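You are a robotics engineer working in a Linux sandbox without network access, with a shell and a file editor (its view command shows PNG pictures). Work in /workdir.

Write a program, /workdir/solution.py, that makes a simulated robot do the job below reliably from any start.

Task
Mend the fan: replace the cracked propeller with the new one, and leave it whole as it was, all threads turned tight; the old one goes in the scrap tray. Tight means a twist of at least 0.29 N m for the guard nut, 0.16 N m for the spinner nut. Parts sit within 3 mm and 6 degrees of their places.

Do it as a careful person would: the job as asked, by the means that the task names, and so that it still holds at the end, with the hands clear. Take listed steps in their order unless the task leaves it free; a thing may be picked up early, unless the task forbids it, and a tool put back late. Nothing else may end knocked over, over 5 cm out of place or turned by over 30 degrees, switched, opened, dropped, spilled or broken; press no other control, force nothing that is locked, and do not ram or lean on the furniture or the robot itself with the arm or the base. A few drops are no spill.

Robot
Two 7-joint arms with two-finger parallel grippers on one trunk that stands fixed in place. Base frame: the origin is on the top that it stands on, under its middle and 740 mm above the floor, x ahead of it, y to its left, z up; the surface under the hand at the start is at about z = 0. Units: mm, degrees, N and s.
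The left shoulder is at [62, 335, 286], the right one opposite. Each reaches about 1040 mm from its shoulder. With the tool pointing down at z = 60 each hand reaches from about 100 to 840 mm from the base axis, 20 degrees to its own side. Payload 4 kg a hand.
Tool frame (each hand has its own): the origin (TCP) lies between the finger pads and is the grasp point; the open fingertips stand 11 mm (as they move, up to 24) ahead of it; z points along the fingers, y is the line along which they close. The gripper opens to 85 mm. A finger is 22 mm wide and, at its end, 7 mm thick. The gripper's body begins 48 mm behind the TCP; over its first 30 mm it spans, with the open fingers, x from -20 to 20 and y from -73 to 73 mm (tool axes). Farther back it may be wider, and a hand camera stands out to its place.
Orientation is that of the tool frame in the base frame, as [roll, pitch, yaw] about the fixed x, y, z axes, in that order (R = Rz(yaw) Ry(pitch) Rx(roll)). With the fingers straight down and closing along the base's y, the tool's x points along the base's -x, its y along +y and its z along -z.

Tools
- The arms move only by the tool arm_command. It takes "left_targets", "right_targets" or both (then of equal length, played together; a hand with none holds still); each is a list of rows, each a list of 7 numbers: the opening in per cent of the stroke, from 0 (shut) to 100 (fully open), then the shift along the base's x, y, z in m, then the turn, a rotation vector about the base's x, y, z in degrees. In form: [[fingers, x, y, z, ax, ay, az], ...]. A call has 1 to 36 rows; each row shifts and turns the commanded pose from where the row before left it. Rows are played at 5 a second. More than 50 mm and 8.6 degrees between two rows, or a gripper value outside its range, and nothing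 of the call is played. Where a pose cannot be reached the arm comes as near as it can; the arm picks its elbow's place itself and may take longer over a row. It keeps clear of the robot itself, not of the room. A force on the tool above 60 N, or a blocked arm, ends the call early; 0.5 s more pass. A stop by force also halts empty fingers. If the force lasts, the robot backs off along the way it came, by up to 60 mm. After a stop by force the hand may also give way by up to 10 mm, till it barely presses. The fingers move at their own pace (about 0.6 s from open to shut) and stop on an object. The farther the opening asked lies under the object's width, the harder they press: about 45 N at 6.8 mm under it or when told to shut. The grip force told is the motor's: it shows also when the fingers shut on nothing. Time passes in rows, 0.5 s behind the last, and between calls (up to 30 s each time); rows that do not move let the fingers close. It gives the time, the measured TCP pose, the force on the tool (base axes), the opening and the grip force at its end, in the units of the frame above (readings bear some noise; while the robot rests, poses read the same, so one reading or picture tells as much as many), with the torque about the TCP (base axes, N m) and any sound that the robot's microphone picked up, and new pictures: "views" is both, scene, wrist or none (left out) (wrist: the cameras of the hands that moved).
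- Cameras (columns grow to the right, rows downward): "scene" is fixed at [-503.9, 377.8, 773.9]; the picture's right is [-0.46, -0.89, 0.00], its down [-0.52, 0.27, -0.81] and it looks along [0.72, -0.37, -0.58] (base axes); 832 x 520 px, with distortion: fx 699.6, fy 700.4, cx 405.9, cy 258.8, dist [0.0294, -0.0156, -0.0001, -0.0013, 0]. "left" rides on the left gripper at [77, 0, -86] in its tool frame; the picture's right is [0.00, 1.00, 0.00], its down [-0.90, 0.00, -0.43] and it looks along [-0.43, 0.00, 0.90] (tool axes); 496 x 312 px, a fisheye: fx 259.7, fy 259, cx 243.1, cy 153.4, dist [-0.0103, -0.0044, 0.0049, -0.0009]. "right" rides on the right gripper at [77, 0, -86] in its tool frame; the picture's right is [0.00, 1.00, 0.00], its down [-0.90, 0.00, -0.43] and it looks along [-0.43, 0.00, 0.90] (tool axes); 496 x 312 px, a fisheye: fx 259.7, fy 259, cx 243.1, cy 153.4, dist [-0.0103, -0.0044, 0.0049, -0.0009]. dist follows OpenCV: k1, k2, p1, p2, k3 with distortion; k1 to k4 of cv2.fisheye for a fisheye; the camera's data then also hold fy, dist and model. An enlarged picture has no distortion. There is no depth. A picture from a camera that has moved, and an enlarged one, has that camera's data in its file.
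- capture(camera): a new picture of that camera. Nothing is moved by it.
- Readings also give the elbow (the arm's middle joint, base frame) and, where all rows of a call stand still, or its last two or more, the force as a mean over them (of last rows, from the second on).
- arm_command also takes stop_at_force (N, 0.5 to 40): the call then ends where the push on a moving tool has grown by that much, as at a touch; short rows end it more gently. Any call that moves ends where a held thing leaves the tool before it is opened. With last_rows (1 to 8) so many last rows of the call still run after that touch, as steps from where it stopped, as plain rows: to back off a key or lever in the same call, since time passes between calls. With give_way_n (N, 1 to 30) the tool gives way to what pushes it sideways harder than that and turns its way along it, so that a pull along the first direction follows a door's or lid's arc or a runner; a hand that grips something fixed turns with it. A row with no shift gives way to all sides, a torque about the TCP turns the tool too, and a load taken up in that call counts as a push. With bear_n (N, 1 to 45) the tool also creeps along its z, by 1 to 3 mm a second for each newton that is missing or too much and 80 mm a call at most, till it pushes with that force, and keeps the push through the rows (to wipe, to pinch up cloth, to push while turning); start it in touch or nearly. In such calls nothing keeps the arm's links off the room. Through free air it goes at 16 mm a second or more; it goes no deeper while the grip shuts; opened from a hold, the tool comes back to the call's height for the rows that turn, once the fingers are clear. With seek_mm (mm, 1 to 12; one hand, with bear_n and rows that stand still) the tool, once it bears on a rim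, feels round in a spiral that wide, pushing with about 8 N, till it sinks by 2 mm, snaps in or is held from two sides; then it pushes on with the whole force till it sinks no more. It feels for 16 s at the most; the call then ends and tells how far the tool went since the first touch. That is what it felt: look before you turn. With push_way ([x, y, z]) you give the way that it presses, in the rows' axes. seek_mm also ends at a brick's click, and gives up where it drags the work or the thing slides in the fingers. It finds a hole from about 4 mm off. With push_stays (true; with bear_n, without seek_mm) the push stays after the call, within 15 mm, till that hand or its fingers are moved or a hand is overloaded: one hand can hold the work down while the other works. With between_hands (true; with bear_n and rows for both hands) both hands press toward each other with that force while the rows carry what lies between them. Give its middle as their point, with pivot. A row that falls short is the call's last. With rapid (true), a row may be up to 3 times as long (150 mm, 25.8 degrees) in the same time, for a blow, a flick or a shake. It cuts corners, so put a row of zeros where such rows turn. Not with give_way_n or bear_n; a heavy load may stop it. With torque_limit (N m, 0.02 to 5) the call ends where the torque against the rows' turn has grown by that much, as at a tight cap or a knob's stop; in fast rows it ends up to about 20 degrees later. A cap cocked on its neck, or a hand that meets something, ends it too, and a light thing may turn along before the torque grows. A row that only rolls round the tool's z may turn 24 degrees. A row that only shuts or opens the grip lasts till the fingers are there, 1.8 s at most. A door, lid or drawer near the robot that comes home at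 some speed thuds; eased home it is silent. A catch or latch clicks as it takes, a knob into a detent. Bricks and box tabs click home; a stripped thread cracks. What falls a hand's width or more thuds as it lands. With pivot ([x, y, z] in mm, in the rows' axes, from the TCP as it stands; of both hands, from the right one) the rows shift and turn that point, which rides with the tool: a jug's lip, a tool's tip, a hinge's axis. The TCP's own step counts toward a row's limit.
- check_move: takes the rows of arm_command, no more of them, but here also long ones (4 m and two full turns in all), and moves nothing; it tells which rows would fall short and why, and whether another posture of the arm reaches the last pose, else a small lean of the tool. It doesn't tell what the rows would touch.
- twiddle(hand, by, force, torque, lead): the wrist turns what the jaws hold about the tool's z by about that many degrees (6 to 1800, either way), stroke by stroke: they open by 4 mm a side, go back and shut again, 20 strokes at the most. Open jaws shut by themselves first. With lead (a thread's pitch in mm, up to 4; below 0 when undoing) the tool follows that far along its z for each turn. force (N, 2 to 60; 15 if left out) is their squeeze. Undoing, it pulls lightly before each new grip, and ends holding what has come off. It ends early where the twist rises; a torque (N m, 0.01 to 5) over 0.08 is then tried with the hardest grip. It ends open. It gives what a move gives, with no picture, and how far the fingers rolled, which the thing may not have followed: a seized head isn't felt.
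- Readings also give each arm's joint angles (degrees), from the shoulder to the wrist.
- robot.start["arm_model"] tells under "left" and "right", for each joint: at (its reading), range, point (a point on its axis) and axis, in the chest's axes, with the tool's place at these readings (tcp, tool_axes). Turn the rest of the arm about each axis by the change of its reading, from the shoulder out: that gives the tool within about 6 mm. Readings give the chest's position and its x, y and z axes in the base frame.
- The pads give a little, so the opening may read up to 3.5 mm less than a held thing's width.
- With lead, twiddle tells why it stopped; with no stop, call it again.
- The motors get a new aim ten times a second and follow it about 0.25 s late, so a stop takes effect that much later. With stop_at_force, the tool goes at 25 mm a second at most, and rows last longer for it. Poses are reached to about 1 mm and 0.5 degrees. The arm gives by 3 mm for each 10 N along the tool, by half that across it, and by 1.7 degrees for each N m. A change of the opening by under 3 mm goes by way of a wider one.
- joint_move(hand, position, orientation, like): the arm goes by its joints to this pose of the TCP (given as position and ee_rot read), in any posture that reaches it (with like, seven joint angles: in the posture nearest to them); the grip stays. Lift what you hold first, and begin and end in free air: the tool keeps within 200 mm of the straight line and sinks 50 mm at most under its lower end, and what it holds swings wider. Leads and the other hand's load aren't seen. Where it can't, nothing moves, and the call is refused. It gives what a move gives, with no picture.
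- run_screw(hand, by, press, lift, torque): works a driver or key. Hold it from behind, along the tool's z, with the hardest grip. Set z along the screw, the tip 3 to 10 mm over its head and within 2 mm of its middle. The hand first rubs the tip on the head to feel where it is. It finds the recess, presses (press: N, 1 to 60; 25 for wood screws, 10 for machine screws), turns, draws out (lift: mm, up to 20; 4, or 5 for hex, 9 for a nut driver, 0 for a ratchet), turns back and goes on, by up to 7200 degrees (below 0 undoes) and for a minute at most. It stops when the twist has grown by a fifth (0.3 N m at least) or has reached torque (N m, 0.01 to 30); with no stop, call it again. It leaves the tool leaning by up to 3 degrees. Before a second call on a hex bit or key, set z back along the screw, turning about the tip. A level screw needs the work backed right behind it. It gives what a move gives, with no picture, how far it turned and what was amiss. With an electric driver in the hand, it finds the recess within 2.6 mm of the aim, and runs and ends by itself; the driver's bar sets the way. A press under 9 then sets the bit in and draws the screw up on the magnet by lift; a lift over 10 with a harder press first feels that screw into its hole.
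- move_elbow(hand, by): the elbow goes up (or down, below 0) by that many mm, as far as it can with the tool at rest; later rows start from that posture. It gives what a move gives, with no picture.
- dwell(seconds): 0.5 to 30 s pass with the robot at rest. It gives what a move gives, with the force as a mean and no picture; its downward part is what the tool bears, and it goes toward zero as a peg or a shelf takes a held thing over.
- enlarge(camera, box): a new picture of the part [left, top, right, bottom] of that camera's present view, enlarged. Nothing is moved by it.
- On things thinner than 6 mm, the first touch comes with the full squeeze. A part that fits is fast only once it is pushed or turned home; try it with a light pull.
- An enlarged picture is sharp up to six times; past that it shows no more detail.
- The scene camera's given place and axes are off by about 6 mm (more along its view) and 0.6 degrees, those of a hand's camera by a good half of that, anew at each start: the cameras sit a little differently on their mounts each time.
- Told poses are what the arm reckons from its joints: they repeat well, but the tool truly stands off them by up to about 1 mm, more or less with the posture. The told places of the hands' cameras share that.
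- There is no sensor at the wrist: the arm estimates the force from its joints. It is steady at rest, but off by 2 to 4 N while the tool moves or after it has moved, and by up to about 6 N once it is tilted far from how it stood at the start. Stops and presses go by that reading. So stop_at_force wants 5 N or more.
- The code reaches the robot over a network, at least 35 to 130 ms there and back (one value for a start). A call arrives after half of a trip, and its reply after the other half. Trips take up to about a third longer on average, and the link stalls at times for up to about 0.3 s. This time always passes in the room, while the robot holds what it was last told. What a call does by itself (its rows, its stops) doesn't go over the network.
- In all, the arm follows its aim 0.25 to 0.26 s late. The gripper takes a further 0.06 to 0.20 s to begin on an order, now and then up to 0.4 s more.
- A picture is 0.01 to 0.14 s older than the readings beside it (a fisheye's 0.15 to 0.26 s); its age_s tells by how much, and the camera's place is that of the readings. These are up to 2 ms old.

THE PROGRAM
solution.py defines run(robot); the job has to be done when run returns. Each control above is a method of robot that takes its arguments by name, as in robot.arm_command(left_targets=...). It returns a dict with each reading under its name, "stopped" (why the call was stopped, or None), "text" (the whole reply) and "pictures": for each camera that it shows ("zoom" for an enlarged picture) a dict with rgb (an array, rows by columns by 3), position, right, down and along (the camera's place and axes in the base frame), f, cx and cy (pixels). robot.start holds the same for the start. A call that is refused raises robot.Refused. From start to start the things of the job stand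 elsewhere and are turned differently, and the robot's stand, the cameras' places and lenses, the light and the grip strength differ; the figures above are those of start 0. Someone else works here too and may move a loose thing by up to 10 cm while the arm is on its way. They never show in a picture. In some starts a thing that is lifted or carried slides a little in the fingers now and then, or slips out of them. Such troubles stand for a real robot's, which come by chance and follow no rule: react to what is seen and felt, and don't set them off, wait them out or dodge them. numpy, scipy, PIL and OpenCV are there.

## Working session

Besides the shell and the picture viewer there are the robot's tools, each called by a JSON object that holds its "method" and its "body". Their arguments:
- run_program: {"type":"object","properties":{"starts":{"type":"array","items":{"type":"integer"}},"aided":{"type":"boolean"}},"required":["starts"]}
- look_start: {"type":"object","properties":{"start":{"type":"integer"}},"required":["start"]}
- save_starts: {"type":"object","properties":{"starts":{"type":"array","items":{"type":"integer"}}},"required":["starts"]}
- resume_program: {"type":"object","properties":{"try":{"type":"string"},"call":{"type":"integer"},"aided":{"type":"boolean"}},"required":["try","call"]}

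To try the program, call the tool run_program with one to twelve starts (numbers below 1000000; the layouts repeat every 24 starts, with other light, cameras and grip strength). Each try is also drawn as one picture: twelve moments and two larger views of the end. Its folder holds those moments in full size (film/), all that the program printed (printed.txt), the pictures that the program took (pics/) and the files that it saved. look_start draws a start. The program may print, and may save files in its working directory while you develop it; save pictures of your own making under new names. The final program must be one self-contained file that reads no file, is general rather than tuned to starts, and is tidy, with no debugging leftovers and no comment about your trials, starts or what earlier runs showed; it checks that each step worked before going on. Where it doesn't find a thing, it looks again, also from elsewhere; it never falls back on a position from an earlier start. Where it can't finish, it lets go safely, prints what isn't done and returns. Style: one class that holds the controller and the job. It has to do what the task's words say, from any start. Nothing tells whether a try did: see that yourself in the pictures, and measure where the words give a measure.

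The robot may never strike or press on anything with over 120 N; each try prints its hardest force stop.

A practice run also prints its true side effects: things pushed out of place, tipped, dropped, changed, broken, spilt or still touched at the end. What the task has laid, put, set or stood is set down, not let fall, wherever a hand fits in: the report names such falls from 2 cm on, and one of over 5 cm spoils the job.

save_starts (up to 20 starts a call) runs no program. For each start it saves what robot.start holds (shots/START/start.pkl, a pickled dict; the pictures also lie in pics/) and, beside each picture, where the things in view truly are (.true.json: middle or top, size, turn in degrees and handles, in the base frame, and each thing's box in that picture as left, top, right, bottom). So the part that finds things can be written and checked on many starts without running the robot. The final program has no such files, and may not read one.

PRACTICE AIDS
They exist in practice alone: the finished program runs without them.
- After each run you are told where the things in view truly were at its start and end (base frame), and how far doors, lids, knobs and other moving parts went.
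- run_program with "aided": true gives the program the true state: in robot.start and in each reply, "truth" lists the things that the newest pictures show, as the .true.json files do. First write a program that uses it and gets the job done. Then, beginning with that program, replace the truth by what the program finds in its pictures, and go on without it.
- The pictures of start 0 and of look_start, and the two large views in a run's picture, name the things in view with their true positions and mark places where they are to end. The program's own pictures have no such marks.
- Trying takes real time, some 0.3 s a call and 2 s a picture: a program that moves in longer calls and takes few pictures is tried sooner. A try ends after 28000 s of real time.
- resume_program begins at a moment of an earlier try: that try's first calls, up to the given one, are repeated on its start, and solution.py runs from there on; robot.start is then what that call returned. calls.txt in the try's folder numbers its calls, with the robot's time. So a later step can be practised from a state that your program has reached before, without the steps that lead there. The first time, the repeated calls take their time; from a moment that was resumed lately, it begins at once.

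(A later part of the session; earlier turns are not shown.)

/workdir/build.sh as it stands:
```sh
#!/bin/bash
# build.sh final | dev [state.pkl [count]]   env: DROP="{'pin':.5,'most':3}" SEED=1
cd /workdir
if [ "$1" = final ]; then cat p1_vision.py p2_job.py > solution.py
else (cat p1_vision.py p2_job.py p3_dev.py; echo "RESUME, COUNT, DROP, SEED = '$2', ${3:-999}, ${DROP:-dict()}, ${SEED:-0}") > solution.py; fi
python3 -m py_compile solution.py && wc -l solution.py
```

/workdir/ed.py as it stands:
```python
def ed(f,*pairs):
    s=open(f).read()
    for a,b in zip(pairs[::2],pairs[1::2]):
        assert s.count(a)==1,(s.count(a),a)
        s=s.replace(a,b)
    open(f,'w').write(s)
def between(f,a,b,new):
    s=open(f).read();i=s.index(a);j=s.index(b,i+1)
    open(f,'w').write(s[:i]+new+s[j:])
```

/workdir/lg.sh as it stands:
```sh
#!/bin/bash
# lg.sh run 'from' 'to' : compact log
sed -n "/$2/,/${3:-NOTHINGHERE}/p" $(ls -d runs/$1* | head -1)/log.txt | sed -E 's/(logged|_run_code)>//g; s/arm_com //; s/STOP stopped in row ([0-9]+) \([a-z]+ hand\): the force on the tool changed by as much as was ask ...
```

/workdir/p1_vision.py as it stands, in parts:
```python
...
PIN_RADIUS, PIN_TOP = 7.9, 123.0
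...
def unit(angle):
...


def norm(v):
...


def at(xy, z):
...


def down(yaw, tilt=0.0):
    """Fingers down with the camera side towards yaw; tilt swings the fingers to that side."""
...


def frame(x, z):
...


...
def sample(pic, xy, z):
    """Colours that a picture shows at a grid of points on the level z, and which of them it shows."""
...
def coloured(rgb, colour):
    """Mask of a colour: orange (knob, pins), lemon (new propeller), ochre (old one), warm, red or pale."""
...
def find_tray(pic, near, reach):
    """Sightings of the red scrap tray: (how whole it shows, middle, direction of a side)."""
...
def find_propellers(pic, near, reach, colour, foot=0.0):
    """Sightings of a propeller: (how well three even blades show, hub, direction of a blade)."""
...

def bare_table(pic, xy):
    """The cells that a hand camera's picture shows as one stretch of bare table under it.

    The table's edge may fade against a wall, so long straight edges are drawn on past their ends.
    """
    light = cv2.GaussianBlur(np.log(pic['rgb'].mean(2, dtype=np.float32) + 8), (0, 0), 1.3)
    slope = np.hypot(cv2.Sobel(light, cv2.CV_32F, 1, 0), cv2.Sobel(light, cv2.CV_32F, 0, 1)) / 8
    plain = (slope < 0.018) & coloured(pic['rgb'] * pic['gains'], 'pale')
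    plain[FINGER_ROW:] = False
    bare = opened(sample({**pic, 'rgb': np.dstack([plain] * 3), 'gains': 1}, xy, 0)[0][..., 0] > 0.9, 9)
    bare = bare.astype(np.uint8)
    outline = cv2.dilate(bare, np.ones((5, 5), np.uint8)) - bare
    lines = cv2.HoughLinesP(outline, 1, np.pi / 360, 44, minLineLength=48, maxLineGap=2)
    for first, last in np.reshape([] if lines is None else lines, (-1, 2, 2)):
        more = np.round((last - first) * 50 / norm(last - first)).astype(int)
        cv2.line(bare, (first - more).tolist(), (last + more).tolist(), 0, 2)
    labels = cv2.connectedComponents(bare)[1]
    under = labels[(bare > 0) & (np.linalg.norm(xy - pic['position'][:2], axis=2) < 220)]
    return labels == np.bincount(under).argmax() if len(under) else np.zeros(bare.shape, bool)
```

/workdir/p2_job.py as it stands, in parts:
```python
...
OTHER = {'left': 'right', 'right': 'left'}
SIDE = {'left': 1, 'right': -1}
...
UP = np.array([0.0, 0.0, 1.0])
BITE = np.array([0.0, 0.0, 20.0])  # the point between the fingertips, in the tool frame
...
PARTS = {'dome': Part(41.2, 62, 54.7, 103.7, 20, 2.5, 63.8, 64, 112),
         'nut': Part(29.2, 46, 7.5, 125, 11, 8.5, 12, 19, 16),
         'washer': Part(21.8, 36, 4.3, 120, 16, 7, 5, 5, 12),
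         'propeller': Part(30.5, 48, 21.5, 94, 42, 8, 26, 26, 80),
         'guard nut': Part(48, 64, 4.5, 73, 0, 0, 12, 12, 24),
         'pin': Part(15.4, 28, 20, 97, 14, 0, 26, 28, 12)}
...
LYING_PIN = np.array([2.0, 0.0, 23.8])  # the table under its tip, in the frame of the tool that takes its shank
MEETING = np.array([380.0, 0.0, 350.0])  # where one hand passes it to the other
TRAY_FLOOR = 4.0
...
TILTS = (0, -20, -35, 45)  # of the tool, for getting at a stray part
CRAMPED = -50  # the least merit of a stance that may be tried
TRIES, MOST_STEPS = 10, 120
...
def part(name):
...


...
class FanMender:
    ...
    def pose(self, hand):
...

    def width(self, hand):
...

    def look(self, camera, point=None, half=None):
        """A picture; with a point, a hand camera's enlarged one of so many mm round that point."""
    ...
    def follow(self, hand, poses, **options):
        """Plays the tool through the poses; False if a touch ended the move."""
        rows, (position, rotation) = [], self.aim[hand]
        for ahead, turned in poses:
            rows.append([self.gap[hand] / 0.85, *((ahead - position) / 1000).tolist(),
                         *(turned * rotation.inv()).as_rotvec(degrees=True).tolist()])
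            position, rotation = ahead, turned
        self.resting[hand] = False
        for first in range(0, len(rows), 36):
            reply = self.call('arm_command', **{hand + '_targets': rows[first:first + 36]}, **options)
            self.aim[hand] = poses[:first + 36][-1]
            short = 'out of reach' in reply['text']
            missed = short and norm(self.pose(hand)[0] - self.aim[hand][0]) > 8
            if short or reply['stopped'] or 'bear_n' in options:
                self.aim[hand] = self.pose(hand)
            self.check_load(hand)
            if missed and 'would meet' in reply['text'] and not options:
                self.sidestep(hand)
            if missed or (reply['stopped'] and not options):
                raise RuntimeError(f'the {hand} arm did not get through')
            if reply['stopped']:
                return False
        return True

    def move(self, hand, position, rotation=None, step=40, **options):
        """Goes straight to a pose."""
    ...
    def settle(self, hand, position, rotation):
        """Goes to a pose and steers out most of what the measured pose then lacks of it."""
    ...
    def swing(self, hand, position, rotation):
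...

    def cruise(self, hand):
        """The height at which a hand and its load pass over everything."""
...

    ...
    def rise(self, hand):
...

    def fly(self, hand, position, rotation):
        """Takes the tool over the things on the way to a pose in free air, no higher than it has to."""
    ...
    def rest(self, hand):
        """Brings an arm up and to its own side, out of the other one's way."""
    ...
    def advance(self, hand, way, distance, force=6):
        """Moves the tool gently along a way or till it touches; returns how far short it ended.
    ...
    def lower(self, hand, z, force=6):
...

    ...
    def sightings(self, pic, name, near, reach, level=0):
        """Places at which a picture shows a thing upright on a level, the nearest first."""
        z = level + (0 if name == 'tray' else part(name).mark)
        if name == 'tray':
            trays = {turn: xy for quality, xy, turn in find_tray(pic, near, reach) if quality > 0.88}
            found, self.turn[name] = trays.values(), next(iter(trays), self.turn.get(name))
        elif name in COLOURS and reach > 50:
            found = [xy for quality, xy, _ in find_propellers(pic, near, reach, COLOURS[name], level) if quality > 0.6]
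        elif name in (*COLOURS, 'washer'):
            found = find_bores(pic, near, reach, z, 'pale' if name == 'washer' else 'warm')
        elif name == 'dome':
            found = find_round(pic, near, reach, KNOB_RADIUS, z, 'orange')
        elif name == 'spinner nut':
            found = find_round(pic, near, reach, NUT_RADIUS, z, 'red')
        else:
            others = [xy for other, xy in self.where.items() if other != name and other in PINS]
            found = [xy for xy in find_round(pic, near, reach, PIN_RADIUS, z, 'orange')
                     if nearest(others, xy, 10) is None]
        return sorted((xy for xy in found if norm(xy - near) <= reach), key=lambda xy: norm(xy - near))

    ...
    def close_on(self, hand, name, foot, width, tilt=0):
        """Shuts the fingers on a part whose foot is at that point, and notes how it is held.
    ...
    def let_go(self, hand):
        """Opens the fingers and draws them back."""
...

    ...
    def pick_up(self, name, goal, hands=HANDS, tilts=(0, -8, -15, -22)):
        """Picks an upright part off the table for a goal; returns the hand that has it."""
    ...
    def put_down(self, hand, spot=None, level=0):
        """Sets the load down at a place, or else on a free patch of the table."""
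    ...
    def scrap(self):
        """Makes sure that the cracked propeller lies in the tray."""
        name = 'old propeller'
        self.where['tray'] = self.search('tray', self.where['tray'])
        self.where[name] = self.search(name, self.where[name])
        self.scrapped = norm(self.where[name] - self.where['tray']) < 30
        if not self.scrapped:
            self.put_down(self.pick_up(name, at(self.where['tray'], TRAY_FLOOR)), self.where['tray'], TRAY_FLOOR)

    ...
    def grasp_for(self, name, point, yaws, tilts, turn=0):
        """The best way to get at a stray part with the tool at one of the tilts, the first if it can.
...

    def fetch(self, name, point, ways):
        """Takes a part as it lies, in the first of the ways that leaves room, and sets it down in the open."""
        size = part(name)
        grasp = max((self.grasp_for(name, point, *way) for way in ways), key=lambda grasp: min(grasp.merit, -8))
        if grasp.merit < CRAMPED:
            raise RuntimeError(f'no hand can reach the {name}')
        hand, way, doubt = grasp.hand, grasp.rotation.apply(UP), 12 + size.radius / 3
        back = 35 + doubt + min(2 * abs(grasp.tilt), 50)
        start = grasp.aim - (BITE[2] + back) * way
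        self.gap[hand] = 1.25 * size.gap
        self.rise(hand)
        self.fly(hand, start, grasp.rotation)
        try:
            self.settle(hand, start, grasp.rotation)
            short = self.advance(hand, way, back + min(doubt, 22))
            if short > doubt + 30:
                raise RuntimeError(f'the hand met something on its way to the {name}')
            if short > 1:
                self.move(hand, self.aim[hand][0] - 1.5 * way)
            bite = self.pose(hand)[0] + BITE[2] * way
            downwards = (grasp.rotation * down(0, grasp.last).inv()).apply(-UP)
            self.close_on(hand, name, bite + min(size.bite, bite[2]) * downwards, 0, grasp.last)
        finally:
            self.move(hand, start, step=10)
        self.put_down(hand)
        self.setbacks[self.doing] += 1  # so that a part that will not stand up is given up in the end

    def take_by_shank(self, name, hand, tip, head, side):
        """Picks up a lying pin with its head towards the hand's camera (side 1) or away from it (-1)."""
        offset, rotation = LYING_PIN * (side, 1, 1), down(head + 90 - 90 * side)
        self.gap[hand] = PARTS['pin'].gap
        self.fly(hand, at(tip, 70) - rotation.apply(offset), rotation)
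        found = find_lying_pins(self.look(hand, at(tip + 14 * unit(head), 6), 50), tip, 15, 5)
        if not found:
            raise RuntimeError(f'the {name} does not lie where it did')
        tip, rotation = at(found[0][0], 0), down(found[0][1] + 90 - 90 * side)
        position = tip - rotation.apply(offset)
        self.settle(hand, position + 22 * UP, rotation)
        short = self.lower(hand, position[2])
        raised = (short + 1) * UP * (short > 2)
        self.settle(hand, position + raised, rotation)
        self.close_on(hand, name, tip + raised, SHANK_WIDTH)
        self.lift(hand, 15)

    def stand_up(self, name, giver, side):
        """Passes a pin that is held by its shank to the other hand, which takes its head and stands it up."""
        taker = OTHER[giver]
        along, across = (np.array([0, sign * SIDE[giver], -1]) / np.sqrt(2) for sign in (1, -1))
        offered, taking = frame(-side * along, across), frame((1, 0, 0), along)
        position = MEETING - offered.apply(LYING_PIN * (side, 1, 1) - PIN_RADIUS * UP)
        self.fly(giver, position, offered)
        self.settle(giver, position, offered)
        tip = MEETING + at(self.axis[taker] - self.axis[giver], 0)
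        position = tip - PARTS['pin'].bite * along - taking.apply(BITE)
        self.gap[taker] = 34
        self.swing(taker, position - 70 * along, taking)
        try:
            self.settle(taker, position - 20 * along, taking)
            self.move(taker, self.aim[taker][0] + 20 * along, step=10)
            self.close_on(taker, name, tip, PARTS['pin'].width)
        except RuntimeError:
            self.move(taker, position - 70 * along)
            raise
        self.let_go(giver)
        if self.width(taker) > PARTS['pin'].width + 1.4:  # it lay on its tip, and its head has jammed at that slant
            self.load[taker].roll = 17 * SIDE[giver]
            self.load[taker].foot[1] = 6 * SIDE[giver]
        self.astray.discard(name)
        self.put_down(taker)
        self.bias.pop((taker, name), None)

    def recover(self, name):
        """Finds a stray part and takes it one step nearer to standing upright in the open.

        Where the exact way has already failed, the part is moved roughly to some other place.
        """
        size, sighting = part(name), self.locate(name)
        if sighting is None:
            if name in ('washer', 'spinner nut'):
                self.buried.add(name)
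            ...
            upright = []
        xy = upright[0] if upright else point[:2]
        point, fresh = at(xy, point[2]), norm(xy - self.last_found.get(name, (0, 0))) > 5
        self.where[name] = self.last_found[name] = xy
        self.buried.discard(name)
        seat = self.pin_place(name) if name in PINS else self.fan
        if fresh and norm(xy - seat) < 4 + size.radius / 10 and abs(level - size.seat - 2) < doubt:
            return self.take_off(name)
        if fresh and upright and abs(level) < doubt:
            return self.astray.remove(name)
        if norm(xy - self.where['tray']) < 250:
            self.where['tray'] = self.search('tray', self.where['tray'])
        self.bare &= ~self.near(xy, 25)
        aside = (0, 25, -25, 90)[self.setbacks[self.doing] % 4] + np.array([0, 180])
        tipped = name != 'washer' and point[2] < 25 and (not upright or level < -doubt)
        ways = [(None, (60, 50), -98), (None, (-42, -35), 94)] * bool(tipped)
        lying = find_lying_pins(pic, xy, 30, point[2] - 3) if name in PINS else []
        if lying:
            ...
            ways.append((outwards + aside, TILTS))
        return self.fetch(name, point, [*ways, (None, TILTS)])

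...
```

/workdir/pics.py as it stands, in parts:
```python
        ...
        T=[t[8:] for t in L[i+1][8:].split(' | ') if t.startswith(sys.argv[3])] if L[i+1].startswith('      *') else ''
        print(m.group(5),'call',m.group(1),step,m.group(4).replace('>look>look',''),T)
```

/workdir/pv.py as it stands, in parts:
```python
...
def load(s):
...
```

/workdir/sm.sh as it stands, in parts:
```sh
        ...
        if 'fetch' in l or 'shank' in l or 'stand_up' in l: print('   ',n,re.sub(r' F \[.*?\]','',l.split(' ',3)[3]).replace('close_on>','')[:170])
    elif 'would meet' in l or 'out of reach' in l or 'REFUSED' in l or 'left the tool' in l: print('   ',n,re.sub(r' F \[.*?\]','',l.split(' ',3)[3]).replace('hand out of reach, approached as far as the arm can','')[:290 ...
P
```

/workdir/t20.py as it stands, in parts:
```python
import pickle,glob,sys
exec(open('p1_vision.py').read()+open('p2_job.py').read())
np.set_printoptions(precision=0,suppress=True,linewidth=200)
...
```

```bash
cd /workdir && cat > e10.py <<'E'
from ed import *
ed('p1_vision.py','''def bare_table(pic, xy):''','''def upside_down(pic, hub):
    """Whether the new propeller lies on its face: the tips of its blades then sweep clockwise."""
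    bearings = np.arange(0, 360, 2.0)
    root, tip = (np.exp(3j * np.radians(bearings)) @ coloured(sample(pic, xy, 13)[0], 'lemon').sum(1)
                 for xy in (hub + unit(bearings).T[:, None] * np.arange(radius, radius + 14, 2)[:, None]
                            for radius in (26, 60)))
    return np.angle(tip * root.conjugate(), deg=True) / 3 < -2


def bare_table(pic, xy):''')
f='p2_job.py'
ed(f,"MEETING = np.array([380.0, 0.0, 350.0])  # where one hand passes it to the other",
     "MEETING = np.array([380.0, 0.0, 390.0])  # where one hand passes a part to the other",
 "CRAMPED = -50  # the least merit of a stance that may be tried","CRAMPED = -50  # with less merit than this, a stance is likely to touch something",
 '''        """Places at which a picture shows a thing upright on a level, the nearest first."""
        z = level + (0 if name == 'tray' else part(name).mark)
        if name == 'tray':
            trays = {turn: xy for quality, xy, turn in find_tray(pic, near, reach) if quality > 0.88}
            found, self.turn[name] = trays.values(), next(iter(trays), self.turn.get(name))
''','''        """Places at which a picture shows a thing upright on a level, the nearest first; notes the tray's bearing."""
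        z = level + (0 if name == 'tray' else part(name).mark)
        if name == 'tray':
            found = []
            for quality, xy, turn in find_tray(pic, near, reach):
                if quality > 0.88:
                    found.append(xy)
                    self.turn[name] = turn
''',
 '''        """Makes sure that the cracked propeller lies in the tray."""
''','''        """Makes sure that the cracked propeller lies in the tray; one that fell in is laid down afresh."""
''',
 '''        self.scrapped = norm(self.where[name] - self.where['tray']) < 30
''','''        fell = self.last_found.pop(name, None) is not None and not self.setbacks[self.doing]
        self.scrapped = norm(self.where[name] - self.where['tray']) < 30 and not fell
''')
between(f,"    def fetch(","    def take_by_shank(",'''    def fetch(self, name, point, ways):
        """Takes a part as it lies, in the first of the ways that leaves room, and sets it down in the open.

        Where there seems to be no room, the hand feels its way down from above everything.
        """
        size = part(name)
        grasp = max((self.grasp_for(name, point, *way) for way in ways), key=lambda grasp: min(grasp.merit, -8))
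        if grasp.merit == -np.inf:
            raise RuntimeError(f'no hand can reach the {name}')
        hand, way, doubt = grasp.hand, grasp.rotation.apply(UP), 12 + size.radius / 3
        back = 35 + doubt + min(2 * abs(grasp.tilt), 50)
        start = grasp.aim - (BITE[2] + back) * way
        trail = [at(start, self.cruise(hand)) if grasp.merit < CRAMPED else start]
        self.gap[hand] = 1.25 * size.gap
        self.rise(hand)
        self.fly(hand, trail[0], grasp.rotation)
        try:
            if grasp.merit < CRAMPED:
                if self.lower(hand, start[2]) > 5:
                    raise RuntimeError(f'the hand met something high over the {name}')
                trail.append(start)
            self.settle(hand, start, grasp.rotation)
            short = self.advance(hand, way, back + min(doubt, 22))
            if short > doubt + 30:
                raise RuntimeError(f'the hand met something on its way to the {name}')
            if short > 1:
                self.move(hand, self.aim[hand][0] - 1.5 * way)
            bite = self.pose(hand)[0] + BITE[2] * way
            downwards = (grasp.rotation * down(0, grasp.last).inv()).apply(-UP)
            self.close_on(hand, name, bite + min(size.bite, bite[2]) * downwards, 0, grasp.last)
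        finally:
            for position in reversed(trail):
                self.move(hand, position, step=10)
        self.put_down(hand)
        self.setbacks[self.doing] += 1  # so that a part that will not stand up is given up in the end

''')
between(f,"    def stand_up(","    def recover(",'''    def hand_over(self, giver, offset, offered, taking):
        """Holds a part out, its foot at that offset from the tool, and has the other hand take it by its top."""
        taker, name, along = OTHER[giver], self.load[giver].name, taking.apply(UP)
        size, position = part(name), MEETING - offered.apply(offset)
        self.rest(taker)
        self.rest(giver)
        self.swing(giver, position, offered)
        self.settle(giver, position, offered)
        foot = MEETING + at(self.axis[taker] - self.axis[giver], 0)
        position = foot - size.bite * along - taking.apply(BITE)
        self.gap[taker] = size.gap + 6
        self.swing(taker, position - 70 * along, taking)
        try:
            self.settle(taker, position - 20 * along, taking)
            self.move(taker, self.aim[taker][0] + 20 * along, step=10)
            self.close_on(taker, name, foot, size.width)
        except RuntimeError:
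            self.move(taker, position - 70 * along)
            raise
        self.let_go(giver)
        self.astray.discard(name)
        self.rest(giver)
        self.rest(taker)
        return taker

    def stand_up(self, name, giver, side):
        """Passes a pin that is held by its shank to the other hand, which stands it up."""
        along, across = (np.array([0, sign * SIDE[giver], -1]) / np.sqrt(2) for sign in (1, -1))
        taker = self.hand_over(giver, LYING_PIN * (side, 1, 1) - PIN_RADIUS * UP,
                               frame(-side * along, across), frame((1, 0, 0), along))
        if self.width(taker) > PARTS['pin'].width + 1.4:  # it lay on its tip, and its head has jammed at that slant
            self.load[taker].roll = 17 * SIDE[giver]
            self.load[taker].foot[1] = 6 * SIDE[giver]
        self.put_down(taker)
        self.bias.pop((taker, name), None)

    def turn_over(self, name):
        """Passes a propeller that lies on its face from hand to hand, and lays it down the right way up."""
        giver = self.pick_up(name, at(self.where[name], 0), tilts=[0])
        self.astray.add(name)
        self.put_down(self.hand_over(giver, self.load[giver].foot - part(name).top * UP,
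                                     down(-90 * SIDE[giver], 90), down(90 * SIDE[giver], 90)))

''')
ed(f,'''        if fresh and upright and abs(level) < doubt:
            return self.astray.remove(name)
''','''        if fresh and upright and abs(level) < doubt:
            if name == 'new propeller' and upside_down(self.look(hand, point, 90), xy):
                return self.turn_over(name)
            return self.astray.remove(name)
''',
"        return self.fetch(name, point, [*ways, (None, TILTS)])",
"        return self.fetch(name, point, [*ways, (None, TILTS[self.setbacks[self.doing] % 4:])])")
E
python3 e10.py && cat > t21.py <<'E'
import pickle,glob,sys,re
exec(open('p1_vision.py').read()+open('p2_job.py').read())
R='runs/030_start13'
for n in (33,34,35,37,38,39,42,43,44):
    pic=pickle.load(open(f'{R}/look{n:03d}.pkl','rb')); pic['rgb']=cv2.imread(f'{R}/look{n:03d}.png')[...,::-1]
    f=find_propellers(pic,pic['point'][:2],170,'lemon')
    print(n,upside_down(pic,f[0][1]),end='; ')
E
python3 t21.py; grep -n "recover the new\|^26[0-9] \|^27[0-9] " runs/030_start13/log.txt | cut -c1-90 | tail -8; sed -n 274,282p runs/030_start13/calls.txt | cut -c1-120
```

```text
33 False; 34 False; 35 False; 37 False; 38 False; 39 False; 42 True; 43 True; 44 True; 426:272 t=655.5 arm_com r pick_up>reach_for>settle>move  p [358.3, -680.7, 60.1] r [-180.0
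427:273 t=657.1 arm_com r reach_for>lower>advance>move {'stop_at_force': 6} p [357.7, -681
428:274 t=658.0 arm_com r pick_up>reach_for>settle>move  p [358.4, -680.6, 41.4] r [-179.8
429:275 t=659.4 arm_com r reach_for>close_on>close_on>grip  p [358.5, -680.7, 41.6] r [-17
431:276 t=660.8 arm_com r put_on>pick_up>lift>move  p [358.4, -681.0, 53.9] r [-179.8, 0.0
433:277 t=662.6 arm_com r put_on>fit>fly>move  p [358.5, -680.9, 226.9] r [-179.8, 0.0, -1
436:279 t=667.7 arm_com r logged>put_on>fit>fly  p [339.2, -330.8, 331.5] r [-179.8, -0.5,
440:===== recover the new propeller wall 21061 t 669.1 call 280
274 658.0 s arm_command
275 659.4 s arm_command
276 660.8 s arm_command
277 662.6 s arm_command
278 666.3 s arm_command
279 667.7 s arm_command
280 669.1 s arm_command
281 672.2 s arm_command
282 672.2 s enlarge
```

```bash
cd /workdir && ./build.sh dev /workdir/runs/030_start13/state0280.pkl 2
```

```text
1595 solution.py
```

{"method": "resume_program", "body": {"try": "030_start13", "call": 280, "aided": true}}

```text
start 13: the program ran to its end; ended at 761 s after 49 calls; force stops 0; side effects: fa old was dropped, not set down; picture: runs/031_start13/film.png
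truly, at the start (base frame, mm): lower wire guard middle [160.0, -150.0, 90.0], turned -90.0 degrees; new propeller middle [-12.0, -175.0, 13.0], turned -122.0 degrees; domed wire guard middle [160.0, -150.0, 137.0], turned -90.0 degrees; guard nut middle [160.0, -150.0, 79.0], turned -90.0 degrees; spinner nut middle [160.0, -150.0, 135.0], turned -90.0 degrees; rim pin middle [232.0, -222.0, 111.0], turned -90.0 degrees; rim pin middle [232.0, -78.0, 111.0], turned -90.0 degrees; rim pin middle [88.0, -78.0, 111.0], turned -90.0 degrees; rim pin middle [88.0, -222.0, 111.0], turned -90.0 degrees; cracked propeller middle [157.0, -155.0, 107.0], turned -90.0 degrees; scrap top [238.0, -338.0, 4.0], turned -82.0 degrees; leaflet middle [455.0, 185.0, 133.0], turned -101.0 degrees
truly, at the end (base frame, mm): lower wire guard middle [160.0, -150.0, 90.0], turned -90.0 degrees; new propeller middle [321.0, 124.0, 28.0], turned 91.0 degrees; thrust washer middle [470.0, -160.0, 3.0], turned -31.0 degrees; domed wire guard middle [209.0, 186.0, 33.0], turned -77.0 degrees; guard nut middle [160.0, -150.0, 79.0], turned -100.0 degrees; spinner nut middle [370.0, -198.0, 9.0], turned -126.0 degrees; rim pin middle [345.0, -150.0, 14.0], turned -44.0 degrees; rim pin middle [410.0, -165.0, 14.0], turned -9.0 degrees; rim pin middle [208.0, 55.0, 14.0], turned 134.0 degrees; rim pin middle [146.0, 35.0, 14.0], turned -89.0 degrees; cracked propeller middle [249.0, -338.0, 17.0], turned -163.0 degrees; scrap top [239.0, -339.0, 4.0], turned -82.0 degrees; leaflet middle [455.0, 185.0, 133.0], turned -101.0 degrees; scrap tray middle [239.0, -339.0, 15.0], turned -82.0 degrees
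put the new propeller on: the new propeller slipped from the fingers
The fan is mended.
calls 329 pics 48 t 760.5 dev drops 3
```

```bash
cd /workdir; W=215 ./lg.sh 031_start13 '^=====' | grep -v 'enlarge' | head -80
```

```text
===== recover the new propeller wall 23464 t 669.1 call 280
281 t=672.2 r look_out>fly  p [339.8,-331.0,330.1] r [179.9,-5.9,45.0] F [-0.3,-0.1,-0.4] w 85.0 q [6,-7,10,109,-3,74,50]  
283 t=674.5 r look_out>fly  p [450.5,-330.9,330.0] r [-179.8,-5.9,-0.1] F [-1.2,0.8,-0.7] w 85.0 q [6,7,8,95,-1,72,2]  
   located new propeller ('right',array([ 383.16,-515.23,  28.85]))
285 t=677.5 r look_out>fly  p [333.1,-544.0,320.0] r [180.0,-11.9,30.2] F [-0.8,0.3,0.3] w 85.0 q [-20,3,30,103,-14,73,84]  
   chose right 0 [24,24]
288 t=682.0 r pick_up>fly  p [382.0,-519.2,244.8] r [179.8,0.2,-90.6] F [-1.4,0.1,0.7] w 48.3 q [-4,14,33,105,-8,64,-51]  
289 t=683.6 r fly>move  p [381.5,-519.0,86.9] r [179.8,0.3,-90.6] F [-0.5,0.6,1.1] w 48.3 q [-12,30,26,118,-21,37,-39]  
291 t=684.8 r settle>move  p [382.3,-516.3,59.8] r [179.8,0.2,-90.6] F [0.1,-0.4,1.0] w 48.3 q [-13,33,23,120,-24,32,-37]  
292 t=686.4 r advance>move {'saf': 6} p [382.3,-516.3,42.2] r [179.8,0.3,-90.6] F [-2.5,1.0,0.1] w 48.3 q [-15,35,21,120,-26,29,-35]  
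293 t=687.4 r settle>move  p [382.5,-516.3,41.5] r [-179.9,-0.1,-90.5] F [-1.1,1.2,0.0] w 48.3 q [-15,35,21,121,-26,28,-35]  
294 t=688.8 r close_on>grip  p [382.6,-516.8,43.2] r [-179.8,-0.2,-90.5] F [-0.8,0.7,4.2] w 31.1 q [-15,35,21,121,-26,28,-35]  
   load new propeller [-0.46  0.   43.2 ] foot [ 382.15 -516.49    0.  ]
295 t=690.1 r lift>move  p [382.9,-516.6,53.2] r [-179.8,-0.1,-90.5] F [-0.7,0.9,-0.5] w 31.1 q [-14,34,22,120,-25,30,-36]  
      + held [-4.7 -1.  25.2] tilt 161 at [384.0,-512.0,28.0]
296 t=692.3 r rise>move  p [381.6,-516.6,332.9] r [-179.9,-0.1,-90.6] F [0.6,0.2,-0.2] w 31.1 q [-2,9,34,93,-5,79,-54]  
      + held [-4.6 -0.3 25.9] tilt 161 at [382.0,-512.0,307.0]
297 t=694.7 r rest>swing  p [302.7,-470.4,429.6] r [179.9,0.2,-30.1] F [-0.1,-0.1,0.0] w 30.8 q [1,-6,28,89,3,96,-4]  
      + held [-4.8 -1.1 26.6] tilt 162 at [299.0,-467.0,403.0]
298 t=701.6 r hand_over>swing  p [379.7,-17.7,389.6] r [169.7,-89.6,100.1] F [-0.7,0.7,-1.2] w 30.8 q [130,-79,77,130,4,9,70]  
      + held [-4.4 -0.8 26.7] tilt 105 at [379.0,9.0,385.0]
299 t=703.3 r settle>move  p [380.9,-17.2,390.8] r [-105.6,-89.8,15.5] F [-0.4,0.3,-1.5] w 30.8 q [130,-80,77,130,3,9,70]  
      + held [-4.8 -0.9 26.2] tilt 104 at [380.0,9.0,386.0]
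300 t=708.7 l hand_over>swing  p [379.5,110.3,389.6] r [35.6,-89.9,54.3] F [-2.5,0.5,0.5] w 53.5 q [113,-69,88,127,-36,33,111]  
301 t=710.1 l settle>move  p [380.0,60.6,390.5] r [-134.8,-90.0,-135.3] F [-3.2,1.0,-0.7] w 53.5 q [121,-71,85,129,-39,22,112]  
302 t=711.0 l settle>move  p [379.9,60.5,390.5] r [46.5,-90.0,43.4] F [-2.4,1.2,-0.4] w 53.5 q [121,-71,85,129,-39,22,112]  
303 t=712.2 l hand_over>move  p [379.2,40.8,389.8] r [43.2,-90.0,46.7] F [-2.9,2.3,1.0] w 53.5 q [125,-72,84,130,-40,17,113]  
304 t=713.6 l close_on>grip  p [378.9,40.7,389.8] r [34.7,-89.9,55.0] F [-5.1,3.1,0.9] w 30.1 q [125,-72,84,129,-40,18,113]  
   load new propeller [ 0.14 -0.   41.3 ] foot [379.48  -0.6  390.  ]
305 t=714.7 r let_go>grip  p [380.6,-16.7,390.5] r [5.1,-89.9,-95.2] F [0.1,-1.0,-0.7] w 48.3 q [131,-80,77,130,4,9,70]  
306 t=716.3 r let_go>move  p [380.0,-62.1,390.1] r [4.3,-89.9,-94.3] F [-0.4,0.7,-0.1] w 48.3 q [123,-82,76,129,4,17,70]  
307 t=722.5 r rest>swing  p [302.6,-469.8,430.2] r [179.9,0.2,-30.1] F [-0.9,1.1,1.1] w 48.3 q [1,-6,27,89,3,96,-4]  
308 t=727.9 l rest>swing  p [340.1,329.3,430.8] r [180.0,0.1,-0.1] F [-0.2,-0.2,0.9] w 30.1 q [8,-4,7,88,0,96,0]  
      + held [-4.  -2.7 31.8] tilt 17 at [336.0,332.0,399.0]
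309 t=731.0 l put_down>fly  p [300.2,449.4,332.1] r [179.8,0.0,-78.5] F [0.9,-0.4,0.5] w 30.1 q [2,-7,26,108,3,79,101]  
      + held [-3.2 -2.6 32.1] tilt 17 at [302.0,453.0,300.0]
310 t=733.1 l fly>move  p [299.8,449.9,64.8] r [179.9,0.0,-78.4] F [0.6,-0.9,2.8] w 30.1 q [-13,24,18,138,-21,20,127]  
      + held [-3.8 -2.1 31.8] tilt 17 at [301.0,454.0,33.0]
311 t=734.1 l put_down>move  p [299.9,449.8,64.7] r [179.8,0.0,-78.4] F [0.7,-1.2,2.7] w 30.1 q [-13,24,18,138,-21,20,127]  
      + held [-3.9 -2.  31.7] tilt 17 at [301.0,454.0,33.0]
312 t=735.9 l advance>move {'saf': 6} p [300.8,450.1,45.8] r [179.8,0.2,-78.4] F [-0.3,1.8,1.7] w 29.7 q [-16,27,14,139,-23,16,129] TOUCH6 
      + held [-5.6 -1.5 30.8] tilt 7 at [301.0,456.0,15.0]
313 t=736.9 l advance>move {'saf': 6} p [301.0,450.0,45.5] r [179.9,0.2,-78.4] F [0.2,1.1,3.1] w 29.7 q [-16,27,14,139,-23,16,129] TOUCH2 
      + held [-5.8 -1.3 30.5] tilt 7 at [301.0,456.0,15.0]
314 t=738.2 l let_go>grip  p [301.0,450.1,45.4] r [179.9,0.2,-78.4] F [-0.2,1.1,3.4] w 53.5 q [-16,28,14,139,-23,16,129]  
315 t=739.6 l let_go>move  p [300.2,449.7,90.1] r [179.9,0.2,-78.4] F [0.5,1.4,-0.1] w 53.5 q [-9,19,22,137,-16,26,122]  
   put new propeller [300.93 449.99] bias [-0.34 -0.34 -0.  ] astray set()
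===== put the new propeller on wall 23549 t 739.6 call 316
   chose left 0 [5,24]
317 t=742.1 l fly>move  p [300.2,449.8,253.9] r [-180.0,-0.1,-78.3] F [0.0,0.9,0.7] w 47.6 q [0,-2,26,119,1,63,104]  
318 t=743.0 l put_on>pick_up>fly  p [300.1,449.7,253.8] r [179.9,-0.1,-78.3] F [0.1,0.6,0.5] w 47.6 q [0,-2,26,119,1,63,104]  
319 t=744.8 l fly>move  p [300.4,449.8,86.6] r [179.8,-0.1,-78.3] F [-0.6,0.7,1.6] w 47.6 q [-9,20,22,137,-18,26,124]  
321 t=746.1 l settle>move  p [299.9,450.0,60.2] r [179.8,-0.1,-78.3] F [-1.2,0.6,2.0] w 47.6 q [-14,25,17,138,-22,19,129]  
322 t=747.1 l settle>move  p [301.4,450.2,60.4] r [179.9,-0.1,-78.3] F [-1.8,1.3,1.2] w 47.6 q [-13,25,17,138,-22,20,128]  
323 t=748.6 l advance>move {'saf': 6} p [301.4,450.0,41.1] r [179.9,-0.1,-78.3] F [-1.0,-0.3,2.8] w 47.6 q [-17,28,13,139,-25,15,130]  
324 t=749.8 l close_on>grip  p [301.4,450.0,41.1] r [179.9,-0.1,-78.8] F [-0.9,0.2,3.3] w 29.7 q [-17,28,13,139,-24,15,131]  
   load new propeller [-0.06  0.   41.1 ] foot [301.21 449.95  -0.  ]
325 t=751.2 l lift>move  p [300.9,449.9,53.5] r [179.9,-0.1,-78.8] F [-1.5,-0.8,1.0] w 29.7 q [-15,26,15,139,-22,18,129]  
      + held [-5.  -1.1 28.5] tilt 0 at [301.0,455.0,25.0]
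326 t=753.4 l fly>move  p [300.9,449.5,330.6] r [-179.8,0.0,-78.7] F [-0.2,0.0,1.0] w 29.7 q [3,-7,26,108,3,78,101]  
      + held [-4.4 -0.9 27.6] tilt 0 at [301.0,454.0,303.0]
327 t=756.3 l put_on>fit>fly  p [280.0,159.4,331.0] r [-180.0,0.1,-78.1] F [-0.4,0.3,2.2] w 0.0 q [28,-4,-9,106,0,78,41] STOP stopped in row 12 (left hand): the held thing left the tool; the commanded pose is now th
      + held [ 43.6 -32.8 302.9] tilt 146 at [321.0,124.0,28.0]
328 t=757.7 l check_load>grip  p [281.1,160.4,330.9] r [-180.0,0.1,-78.1] F [-0.8,-0.2,2.3] w 48.3 q [28,-4,-9,106,0,78,42]  
!!!!! the new propeller slipped from the fingers
===== clear the hands wall 23575 t 757.7 call 328
329 t=760.5 l rest>swing  p [341.0,331.4,430.4] r [179.9,0.1,-0.2] F [-0.3,0.4,0.0] w 48.3 q [8,-4,8,88,0,96,0]  
===== clear the hands wall 23578 t 760.5 call 329
```

```bash
cd /workdir && tail -3 runs/031_start13/calls.txt; ls runs/031_start13/state*; ./build.sh dev /workdir/runs/031_start13/state0328.pkl 6
```

```text
327 756.3 s arm_command
328 757.7 s arm_command
329 760.5 s arm_command
runs/031_start13/state0280.pkl
runs/031_start13/state0316.pkl
runs/031_start13/state0328.pkl
runs/031_start13/state0329.pkl
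1595 solution.py
```

{"method": "resume_program", "body": {"try": "031_start13", "call": 328, "aided": true}}

```text
start 13: the program ran to its end; ended at 975 s after 114 calls; force stops 0; side effects: fa old was dropped, not set down; picture: runs/032_start13/film.png
truly, at the start (base frame, mm): lower wire guard middle [160.0, -150.0, 90.0], turned -90.0 degrees; new propeller middle [-12.0, -175.0, 13.0], turned -122.0 degrees; domed wire guard middle [160.0, -150.0, 137.0], turned -90.0 degrees; guard nut middle [160.0, -150.0, 79.0], turned -90.0 degrees; spinner nut middle [160.0, -150.0, 135.0], turned -90.0 degrees; rim pin middle [232.0, -222.0, 111.0], turned -90.0 degrees; rim pin middle [232.0, -78.0, 111.0], turned -90.0 degrees; rim pin middle [88.0, -78.0, 111.0], turned -90.0 degrees; rim pin middle [88.0, -222.0, 111.0], turned -90.0 degrees; cracked propeller middle [157.0, -155.0, 107.0], turned -90.0 degrees; scrap top [238.0, -338.0, 4.0], turned -82.0 degrees; leaflet middle [455.0, 185.0, 133.0], turned -101.0 degrees
truly, at the end (base frame, mm): lower wire guard middle [160.0, -150.0, 90.0], turned -90.0 degrees; new propeller middle [155.0, -147.0, 107.0], turned -179.0 degrees; thrust washer middle [470.0, -160.0, 3.0], turned -31.0 degrees; domed wire guard middle [207.0, 190.0, 33.0], turned -77.0 degrees; guard nut middle [160.0, -150.0, 79.0], turned -100.0 degrees; spinner nut middle [370.0, -198.0, 9.0], turned -126.0 degrees; rim pin middle [345.0, -150.0, 14.0], turned -44.0 degrees; rim pin middle [410.0, -165.0, 14.0], turned -9.0 degrees; rim pin middle [224.0, 29.0, 8.0], turned 29.0 degrees; rim pin middle [146.0, 35.0, 14.0], turned -89.0 degrees; cracked propeller middle [249.0, -338.0, 17.0], turned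 -163.0 degrees; scrap top [239.0, -339.0, 4.0], turned -82.0 degrees; leaflet middle [455.0, 185.0, 133.0], turned -101.0 degrees; scrap tray middle [239.0, -339.0, 15.0], turned -82.0 degrees
recover the new propeller: the new propeller is not in sight
put the new propeller on: the new propeller does not stand where it did
The fan is mended.
calls 442 pics 74 t 974.7 dev drops 3
```

```bash
cd /workdir && ./sm.sh 032_start13 328; grep -E 'held' runs/032_start13/log.txt | tail -2; grep -E '^[0-9]+ enlarge' runs/032_start13/log.txt | awk '{print $1,$3,$4,$6}' | sed 's/>look>look//' | tr '\n' ';'
```

```text
    330 r locate>locate>look_out>fly  p [320.2, -43.3, 342.4] r [178.7, -9.8, 124.3] w 85.0 q [35, 9, -6, 91, -9, 78, 85]  ['right : row 21 (row 21: the arm would meet the other arm; short by 19.0 mm and 4.0 degrees)']
    342 r locate>locate>look_out>fly  p [185.8, -48.7, 327.4] r [-177.6, -6.8, 64.2] w 85.0 q [35, -5, -26, 107, -5, 70, 5]  ['right : row 17 (row 17: the arm would meet the other arm; short by 10.0 mm and 1.0 degrees)']
    343 r look_out>fly>sidestep>move {'stop_at_force': 8} p [191.6, -50.0, 327.6] r [-178.1, -6.9, 65.0] w 85.0 q [35, -4, -25, 107, -5, 70, 6]  ['right : row 1 (row 1: the arm would meet the other arm; short by 12.0 mm and 0.0 degrees)']
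    344 r locate>locate>look_out>fly  p [191.6, -50.1, 327.6] r [-178.2, -6.9, 65.0] w 85.0 q [35, -4, -25, 107, -5, 70, 6]  ['right : row 1 (row 1: the arm would meet the other arm; short by 29.0 mm and 5.0 degrees)']
    345 r look_out>fly>sidestep>move {'stop_at_force': 8} p [191.6, -50.1, 327.6] r [-178.2, -6.9, 65.0] w 85.0 q [35, -4, -25, 107, -5, 70, 6]  ['right : row 1 (row 1: the arm would meet the other arm; short by 20.0 mm and 0.0 degrees)']
    346 r locate>locate>look_out>fly  p [191.6, -50.1, 327.6] r [-178.2, -6.9, 65.0] w 85.0 q [35, -4, -25, 107, -5, 70, 6]  ['right : row 1 (row 1: the arm would meet the other arm; short by 26.0 mm and 5.0 degrees)']
    347 r look_out>fly>sidestep>move {'stop_at_force': 8} p [191.6, -50.1, 327.6] r [-178.2, -6.9, 65.0] w 85.0 q [35, -4, -25, 107, -5, 70, 6]  ['right : row 1 (row 1: the arm would meet the other arm; short by 20.0 mm and 0.0 degrees)']
    348 r locate>locate>look_out>fly  p [191.6, -50.1, 327.6] r [-178.2, -6.9, 65.0] w 85.0 q [35, -4, -25, 107, -5, 70, 6]  ['right : row 1 (row 1: the arm would meet the other arm; short by 29.0 mm and 2.0 degrees)']
    349 r look_out>fly>sidestep>move {'stop_at_force': 8} p [191.6, -50.1, 327.6] r [-178.2, -6.9, 65.0] w 85.0 q [35, -4, -25, 107, -5, 70, 6]  ['right : row 1 (row 1: the arm would meet the other arm; short by 20.0 mm and 0.0 degrees)']
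    351 l locate>locate>look_out>fly  p [66.9, -220.0, 180.2] r [172.3, -6.1, -58.8] w 85.0 q [74, 35, -22, 86, 11, 52, -38]  ['left : row 11 (row 11: the arm would meet the other arm; short by 13.0 mm and 3.0 degrees)']
   located new propeller None | true ['[249, 56, 20] -80 t14', '[470, -160, 3] -31 t0', '[209, 186, 33] -77 t0', '[370, -198, 9] -126 t0', '[345, -150, 14] -44 t0', '[410, -165, 14] -9 t0', '[206, 54, 14] 134 t9', '[146, 35, 14] -89 t0', '[249, -338, 17] -163 t180', '30, -650, 22] -65 t0', '[239, -339, 15] -82 t0']
!!!!! the new propeller is not in sight
== recover the new propeller call 376
   located new propeller ('right', ([253.71,  67.26,  28.23])) | true ['[249, 56, 20] -80 t14']
== put the new propeller on call 383
!!!!! the new propeller does not stand where it did
== recover the new propeller call 388
   located new propeller ('right', ([250.93,  61.24,  20.76])) | true ['[249, 56, 20] -80 t14']
    406 r fetch>grip  p [253.1, 57.9, 38.9] r [179.4, 0.0, 155.7] w 31.8 q [57, 39, -9, 109, 11, 32, 82]  
   put new propeller [ 355.71 -681.02] bias None astray {'new propeller'}
== recover the new propeller call 415
   located new propeller ('right', ([ 354.91, -680.08,   15.36])) | true ['[359, -675, 13] 86 t0']
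== put the new propeller on call 425
== clear the hands call 440
== clear the hands call 440
      + held [ 0.3 -5.9 28.7] tilt 0 at [155.0, -147.0, 157.0]
      + held [ 0.6 -6.  28.5] tilt 0 at [155.0, -147.0, 107.0]
335 left locate>locate 49;338 left locate>locate 50;340 left locate>locate 51;355 left locate>locate 52;358 right locate>locate 53;361 left locate>locate 54;364 right locate>locate 55;367 left locate>locate 56;370 right locate>locate 57;373 right locate>locate 58;376 right locate>locate 59;378 right locate>locate 60;380 right locate>locate 61;382 right recover>look_down 62;383 right logged>recover 63;386 right pick_up>find_closely 64;388 right pick_up>find_closely 65;391 right locate>locate 66;394 right locate>locate 67;397 right recover>look_down 68;418 right locate>locate 69;422 right locate>locate 70;424 right recover>look_down 71;425 right logged>recover 72;428 right pick_up>find_closely 73;430 right pick_up>find_closely 74;
```

```bash
cd /workdir && W=200 ./lg.sh 032_start13 '^=====' '^356 ' | grep -v 'enlarge' | sed 's/hand out of reach, approached as far as the arm can//' | head -34
```

```text
===== recover the new propeller wall 23804 t 757.7 call 328
329 t=762.3 l rest>swing  p [219.9,20.1,280.7] r [179.6,-0.5,0.4] F [0.7,0.5,-0.8] w 48.6 q [59,7,-5,104,1,68,-64]  
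330 t=767.1 r look_out>fly  p [320.2,-43.3,342.4] r [178.7,-9.8,124.3] F [13.2,-28.6,0.5] w 85.0 q [35,9,-6,91,-9,78,85]  ['right hand out of reach,approached as far as the arm can: row 21 (row 21: th
331 t=768.8 r sidestep>move {'saf': 8} p [332.8,-44.2,343.1] r [177.6,-9.7,125.9] F [0.4,-0.1,-0.5] w 85.0 q [34,9,-6,90,-9,77,88] TOUCH2 
332 t=773.9 r rest>swing  p [303.0,-471.0,428.9] r [-179.6,0.5,-30.3] F [-0.3,1.1,0.2] w 85.0 q [-6,-5,22,89,1,96,-2]  
333 t=776.7 l look_out>fly  p [167.0,-253.8,192.2] r [172.3,-8.1,-2.1] F [0.1,0.3,0.9] w 85.0 q [80,38,-5,76,12,58,-87]  
334 t=777.7 l fly>move  p [167.0,-253.2,181.1] r [172.2,-8.1,-2.1] F [0.3,0.0,1.4] w 85.0 q [80,38,-5,77,12,57,-87]  
336 t=779.0 l fly>move  p [167.3,-253.1,192.0] r [172.2,-8.1,-2.1] F [0.2,-0.5,1.4] w 85.0 q [80,38,-5,76,12,58,-87]  
337 t=781.7 l look_out>fly  p [160.1,29.7,180.9] r [172.0,-8.1,4.2] F [-1.0,-0.3,1.4] w 85.0 q [73,6,-5,129,12,37,-91]  
339 t=785.4 l look_out>fly  p [132.8,-18.0,180.3] r [172.1,-7.7,-99.5] F [-0.4,2.1,0.7] w 85.0 q [50,16,-22,117,-6,45,33]  
341 t=789.3 l rest>swing  p [220.2,29.3,280.7] r [172.6,-1.8,4.2] F [-1.0,1.4,1.0] w 85.0 q [53,2,-8,111,-2,60,-64]  
342 t=793.5 r look_out>fly  p [185.8,-48.7,327.4] r [-177.6,-6.8,64.2] F [5.5,-16.4,-1.6] w 85.0 q [35,-5,-26,107,-5,70,5]  ['right hand out of reach,approached as far as the arm can: row 17 (row 17: 
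343 t=794.4 r sidestep>move {'saf': 8} p [191.6,-50.0,327.6] r [-178.1,-6.9,65.0] F [1.1,-14.6,-0.8] w 85.0 q [35,-4,-25,107,-5,70,6]  ['right hand out of reach,approached as far as the arm can: row 1
344 t=795.4 r look_out>fly  p [191.6,-50.1,327.6] r [-178.2,-6.9,65.0] F [1.2,-14.6,-1.0] w 85.0 q [35,-4,-25,107,-5,70,6]  ['right hand out of reach,approached as far as the arm can: row 1 (row 1: th
345 t=796.2 r sidestep>move {'saf': 8} p [191.6,-50.1,327.6] r [-178.2,-6.9,65.0] F [1.2,-14.8,-1.0] w 85.0 q [35,-4,-25,107,-5,70,6]  ['right hand out of reach,approached as far as the arm can: row 1
346 t=797.3 r look_out>fly  p [191.6,-50.1,327.6] r [-178.2,-6.9,65.0] F [1.0,-14.8,-1.2] w 85.0 q [35,-4,-25,107,-5,70,6]  ['right hand out of reach,approached as far as the arm can: row 1 (row 1: th
347 t=798.0 r sidestep>move {'saf': 8} p [191.6,-50.1,327.6] r [-178.2,-6.9,65.0] F [1.1,-14.8,-1.3] w 85.0 q [35,-4,-25,107,-5,70,6]  ['right hand out of reach,approached as far as the arm can: row 1
348 t=799.0 r look_out>fly  p [191.6,-50.1,327.6] r [-178.2,-6.9,65.0] F [1.1,-14.7,-1.1] w 85.0 q [35,-4,-25,107,-5,70,6]  ['right hand out of reach,approached as far as the arm can: row 1 (row 1: th
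349 t=799.8 r sidestep>move {'saf': 8} p [191.6,-50.1,327.6] r [-178.2,-6.9,65.0] F [1.2,-14.8,-1.1] w 85.0 q [35,-4,-25,107,-5,70,6]  ['right hand out of reach,approached as far as the arm can: row 1
350 t=803.7 r rest>swing  p [301.1,-466.5,431.9] r [178.7,1.7,-28.6] F [0.2,0.6,-0.3] w 85.0 q [-7,-4,19,88,3,98,-2]  
351 t=806.5 l look_out>fly  p [66.9,-220.0,180.2] r [172.3,-6.1,-58.8] F [1.5,1.9,1.6] w 85.0 q [74,35,-22,86,11,52,-38]  ['left hand out of reach,approached as far as the arm can: row 11 (row 11: the
352 t=808.1 l sidestep>move {'saf': 8} p [69.0,-200.3,180.3] r [172.3,-6.1,-58.8] F [-0.6,-1.1,0.9] w 85.0 q [72,32,-22,90,11,50,-38]  
353 t=809.8 l rise>move  p [68.4,-200.4,324.6] r [172.3,-6.2,-58.8] F [-1.6,0.1,0.7] w 85.0 q [72,26,-24,73,8,74,-35]  
354 t=811.8 l look_out>fly  p [25.3,-133.0,330.4] r [-179.8,-6.3,-94.4] F [-0.2,1.5,0.3] w 85.0 q [72,20,-33,82,12,75,-10]  
356 t=815.9 l rest>swing  p [340.1,329.8,430.7] r [-180.0,0.0,-0.2] F [-1.0,-1.2,1.8] w 85.0 q [12,-5,11,88,1,96,-1]  
===== recover the new propeller wall 23919 t 856.6 call 376
377 t=863.3 r look_out>fly  p [279.0,163.6,331.8] r [178.8,-3.9,156.9] F [-0.2,1.4,0.1] w 85.0 q [54,33,-19,59,6,88,87]  
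379 t=866.4 r look_out>fly  p [223.7,258.3,330.9] r [178.7,-4.0,75.5] F [-0.5,0.5,-0.6] w 85.0 q [75,41,-1,42,2,93,0]  
   located new propeller ('right',array([253.71, 67.26, 28.23]))
381 t=869.4 r look_out>fly  p [195.7,66.9,321.8] r [178.4,-10.0,5.6] F [-1.2,0.6,0.1] w 85.0 q [90,14,15,89,7,76,-71]  
===== put the new propeller on wall 23937 t 869.4 call 383
   chose right 0 [-3,24]
384 t=874.2 r put_on>pick_up>fly  p [250.7,60.4,293.4] r [178.7,2.0,125.2] F [0.1,0.5,0.5] w 47.9 q [62,18,-4,87,4,74,58]  
385 t=876.2 r fly>move  p [250.6,60.1,88.5] r [178.7,2.0,125.2] F [-0.8,0.3,0.7] w 47.9 q [64,33,-2,107,5,40,56]  
```

```bash
cd /workdir && python3 - <<'E'
from ed import *
ed('p2_job.py','''            short = 'out of reach' in reply['text']
            missed = short and norm(self.pose(hand)[0] - self.aim[hand][0]) > 8
            if short or reply['stopped'] or 'bear_n' in options:
''','''            short, off = 'out of reach' in reply['text'], norm(self.pose(hand)[0] - self.aim[hand][0])
            missed = short and off > 8
            if short or off > 20 or reply['stopped'] or 'bear_n' in options:
''')
E
./build.sh dev /workdir/runs/030_start15/state0063.pkl 5
```

```text
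1595 solution.py
```

{"method": "resume_program", "body": {"try": "030_start15", "call": 63, "aided": true}}

```text
start 15: the program ran to its end; ended at 348 s after 103 calls; force stops 0; side effects: none; picture: runs/033_start15/film.png
truly, at the start (base frame, mm): lower wire guard middle [160.0, -150.0, 90.0], turned -90.0 degrees; new propeller middle [78.0, -533.0, 13.0], turned -177.0 degrees; domed wire guard middle [160.0, -150.0, 137.0], turned -90.0 degrees; guard nut middle [160.0, -150.0, 79.0], turned -90.0 degrees; rim pin middle [232.0, -222.0, 111.0], turned -90.0 degrees; rim pin middle [232.0, -78.0, 111.0], turned -90.0 degrees; rim pin middle [88.0, -78.0, 111.0], turned -90.0 degrees; rim pin middle [88.0, -222.0, 111.0], turned -90.0 degrees; cracked propeller middle [157.0, -155.0, 107.0], turned -90.0 degrees; scrap top [284.0, -436.0, 4.0], turned -89.0 degrees; leaflet middle [435.0, -55.0, 133.0], turned -97.0 degrees
truly, at the end (base frame, mm): lower wire guard middle [160.0, -150.0, 90.0], turned -90.0 degrees; new propeller middle [78.0, -533.0, 13.0], turned -177.0 degrees; domed wire guard middle [160.0, -150.0, 137.0], turned -90.0 degrees; guard nut middle [160.0, -150.0, 79.0], turned -90.0 degrees; rim pin middle [162.0, 127.0, 8.0], turned 9.0 degrees; rim pin middle [232.0, -78.0, 111.0], turned -92.0 degrees; rim pin middle [88.0, -78.0, 111.0], turned -90.0 degrees; rim pin middle [88.0, -222.0, 111.0], turned -90.0 degrees; cracked propeller middle [157.0, -155.0, 107.0], turned -90.0 degrees; scrap top [284.0, -436.0, 4.0], turned -89.0 degrees; scrap tray middle [284.0, -436.0, 15.0], turned -89.0 degrees
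recover the pin 4: the hand met something on its way to the pin 4
recover the pin 4: the fingers did not shut on the pin 4
recover the pin 4: the hand met something high over the pin 4
The fan is mended.
calls 166 pics 34 t 348.1 dev drops 1
```

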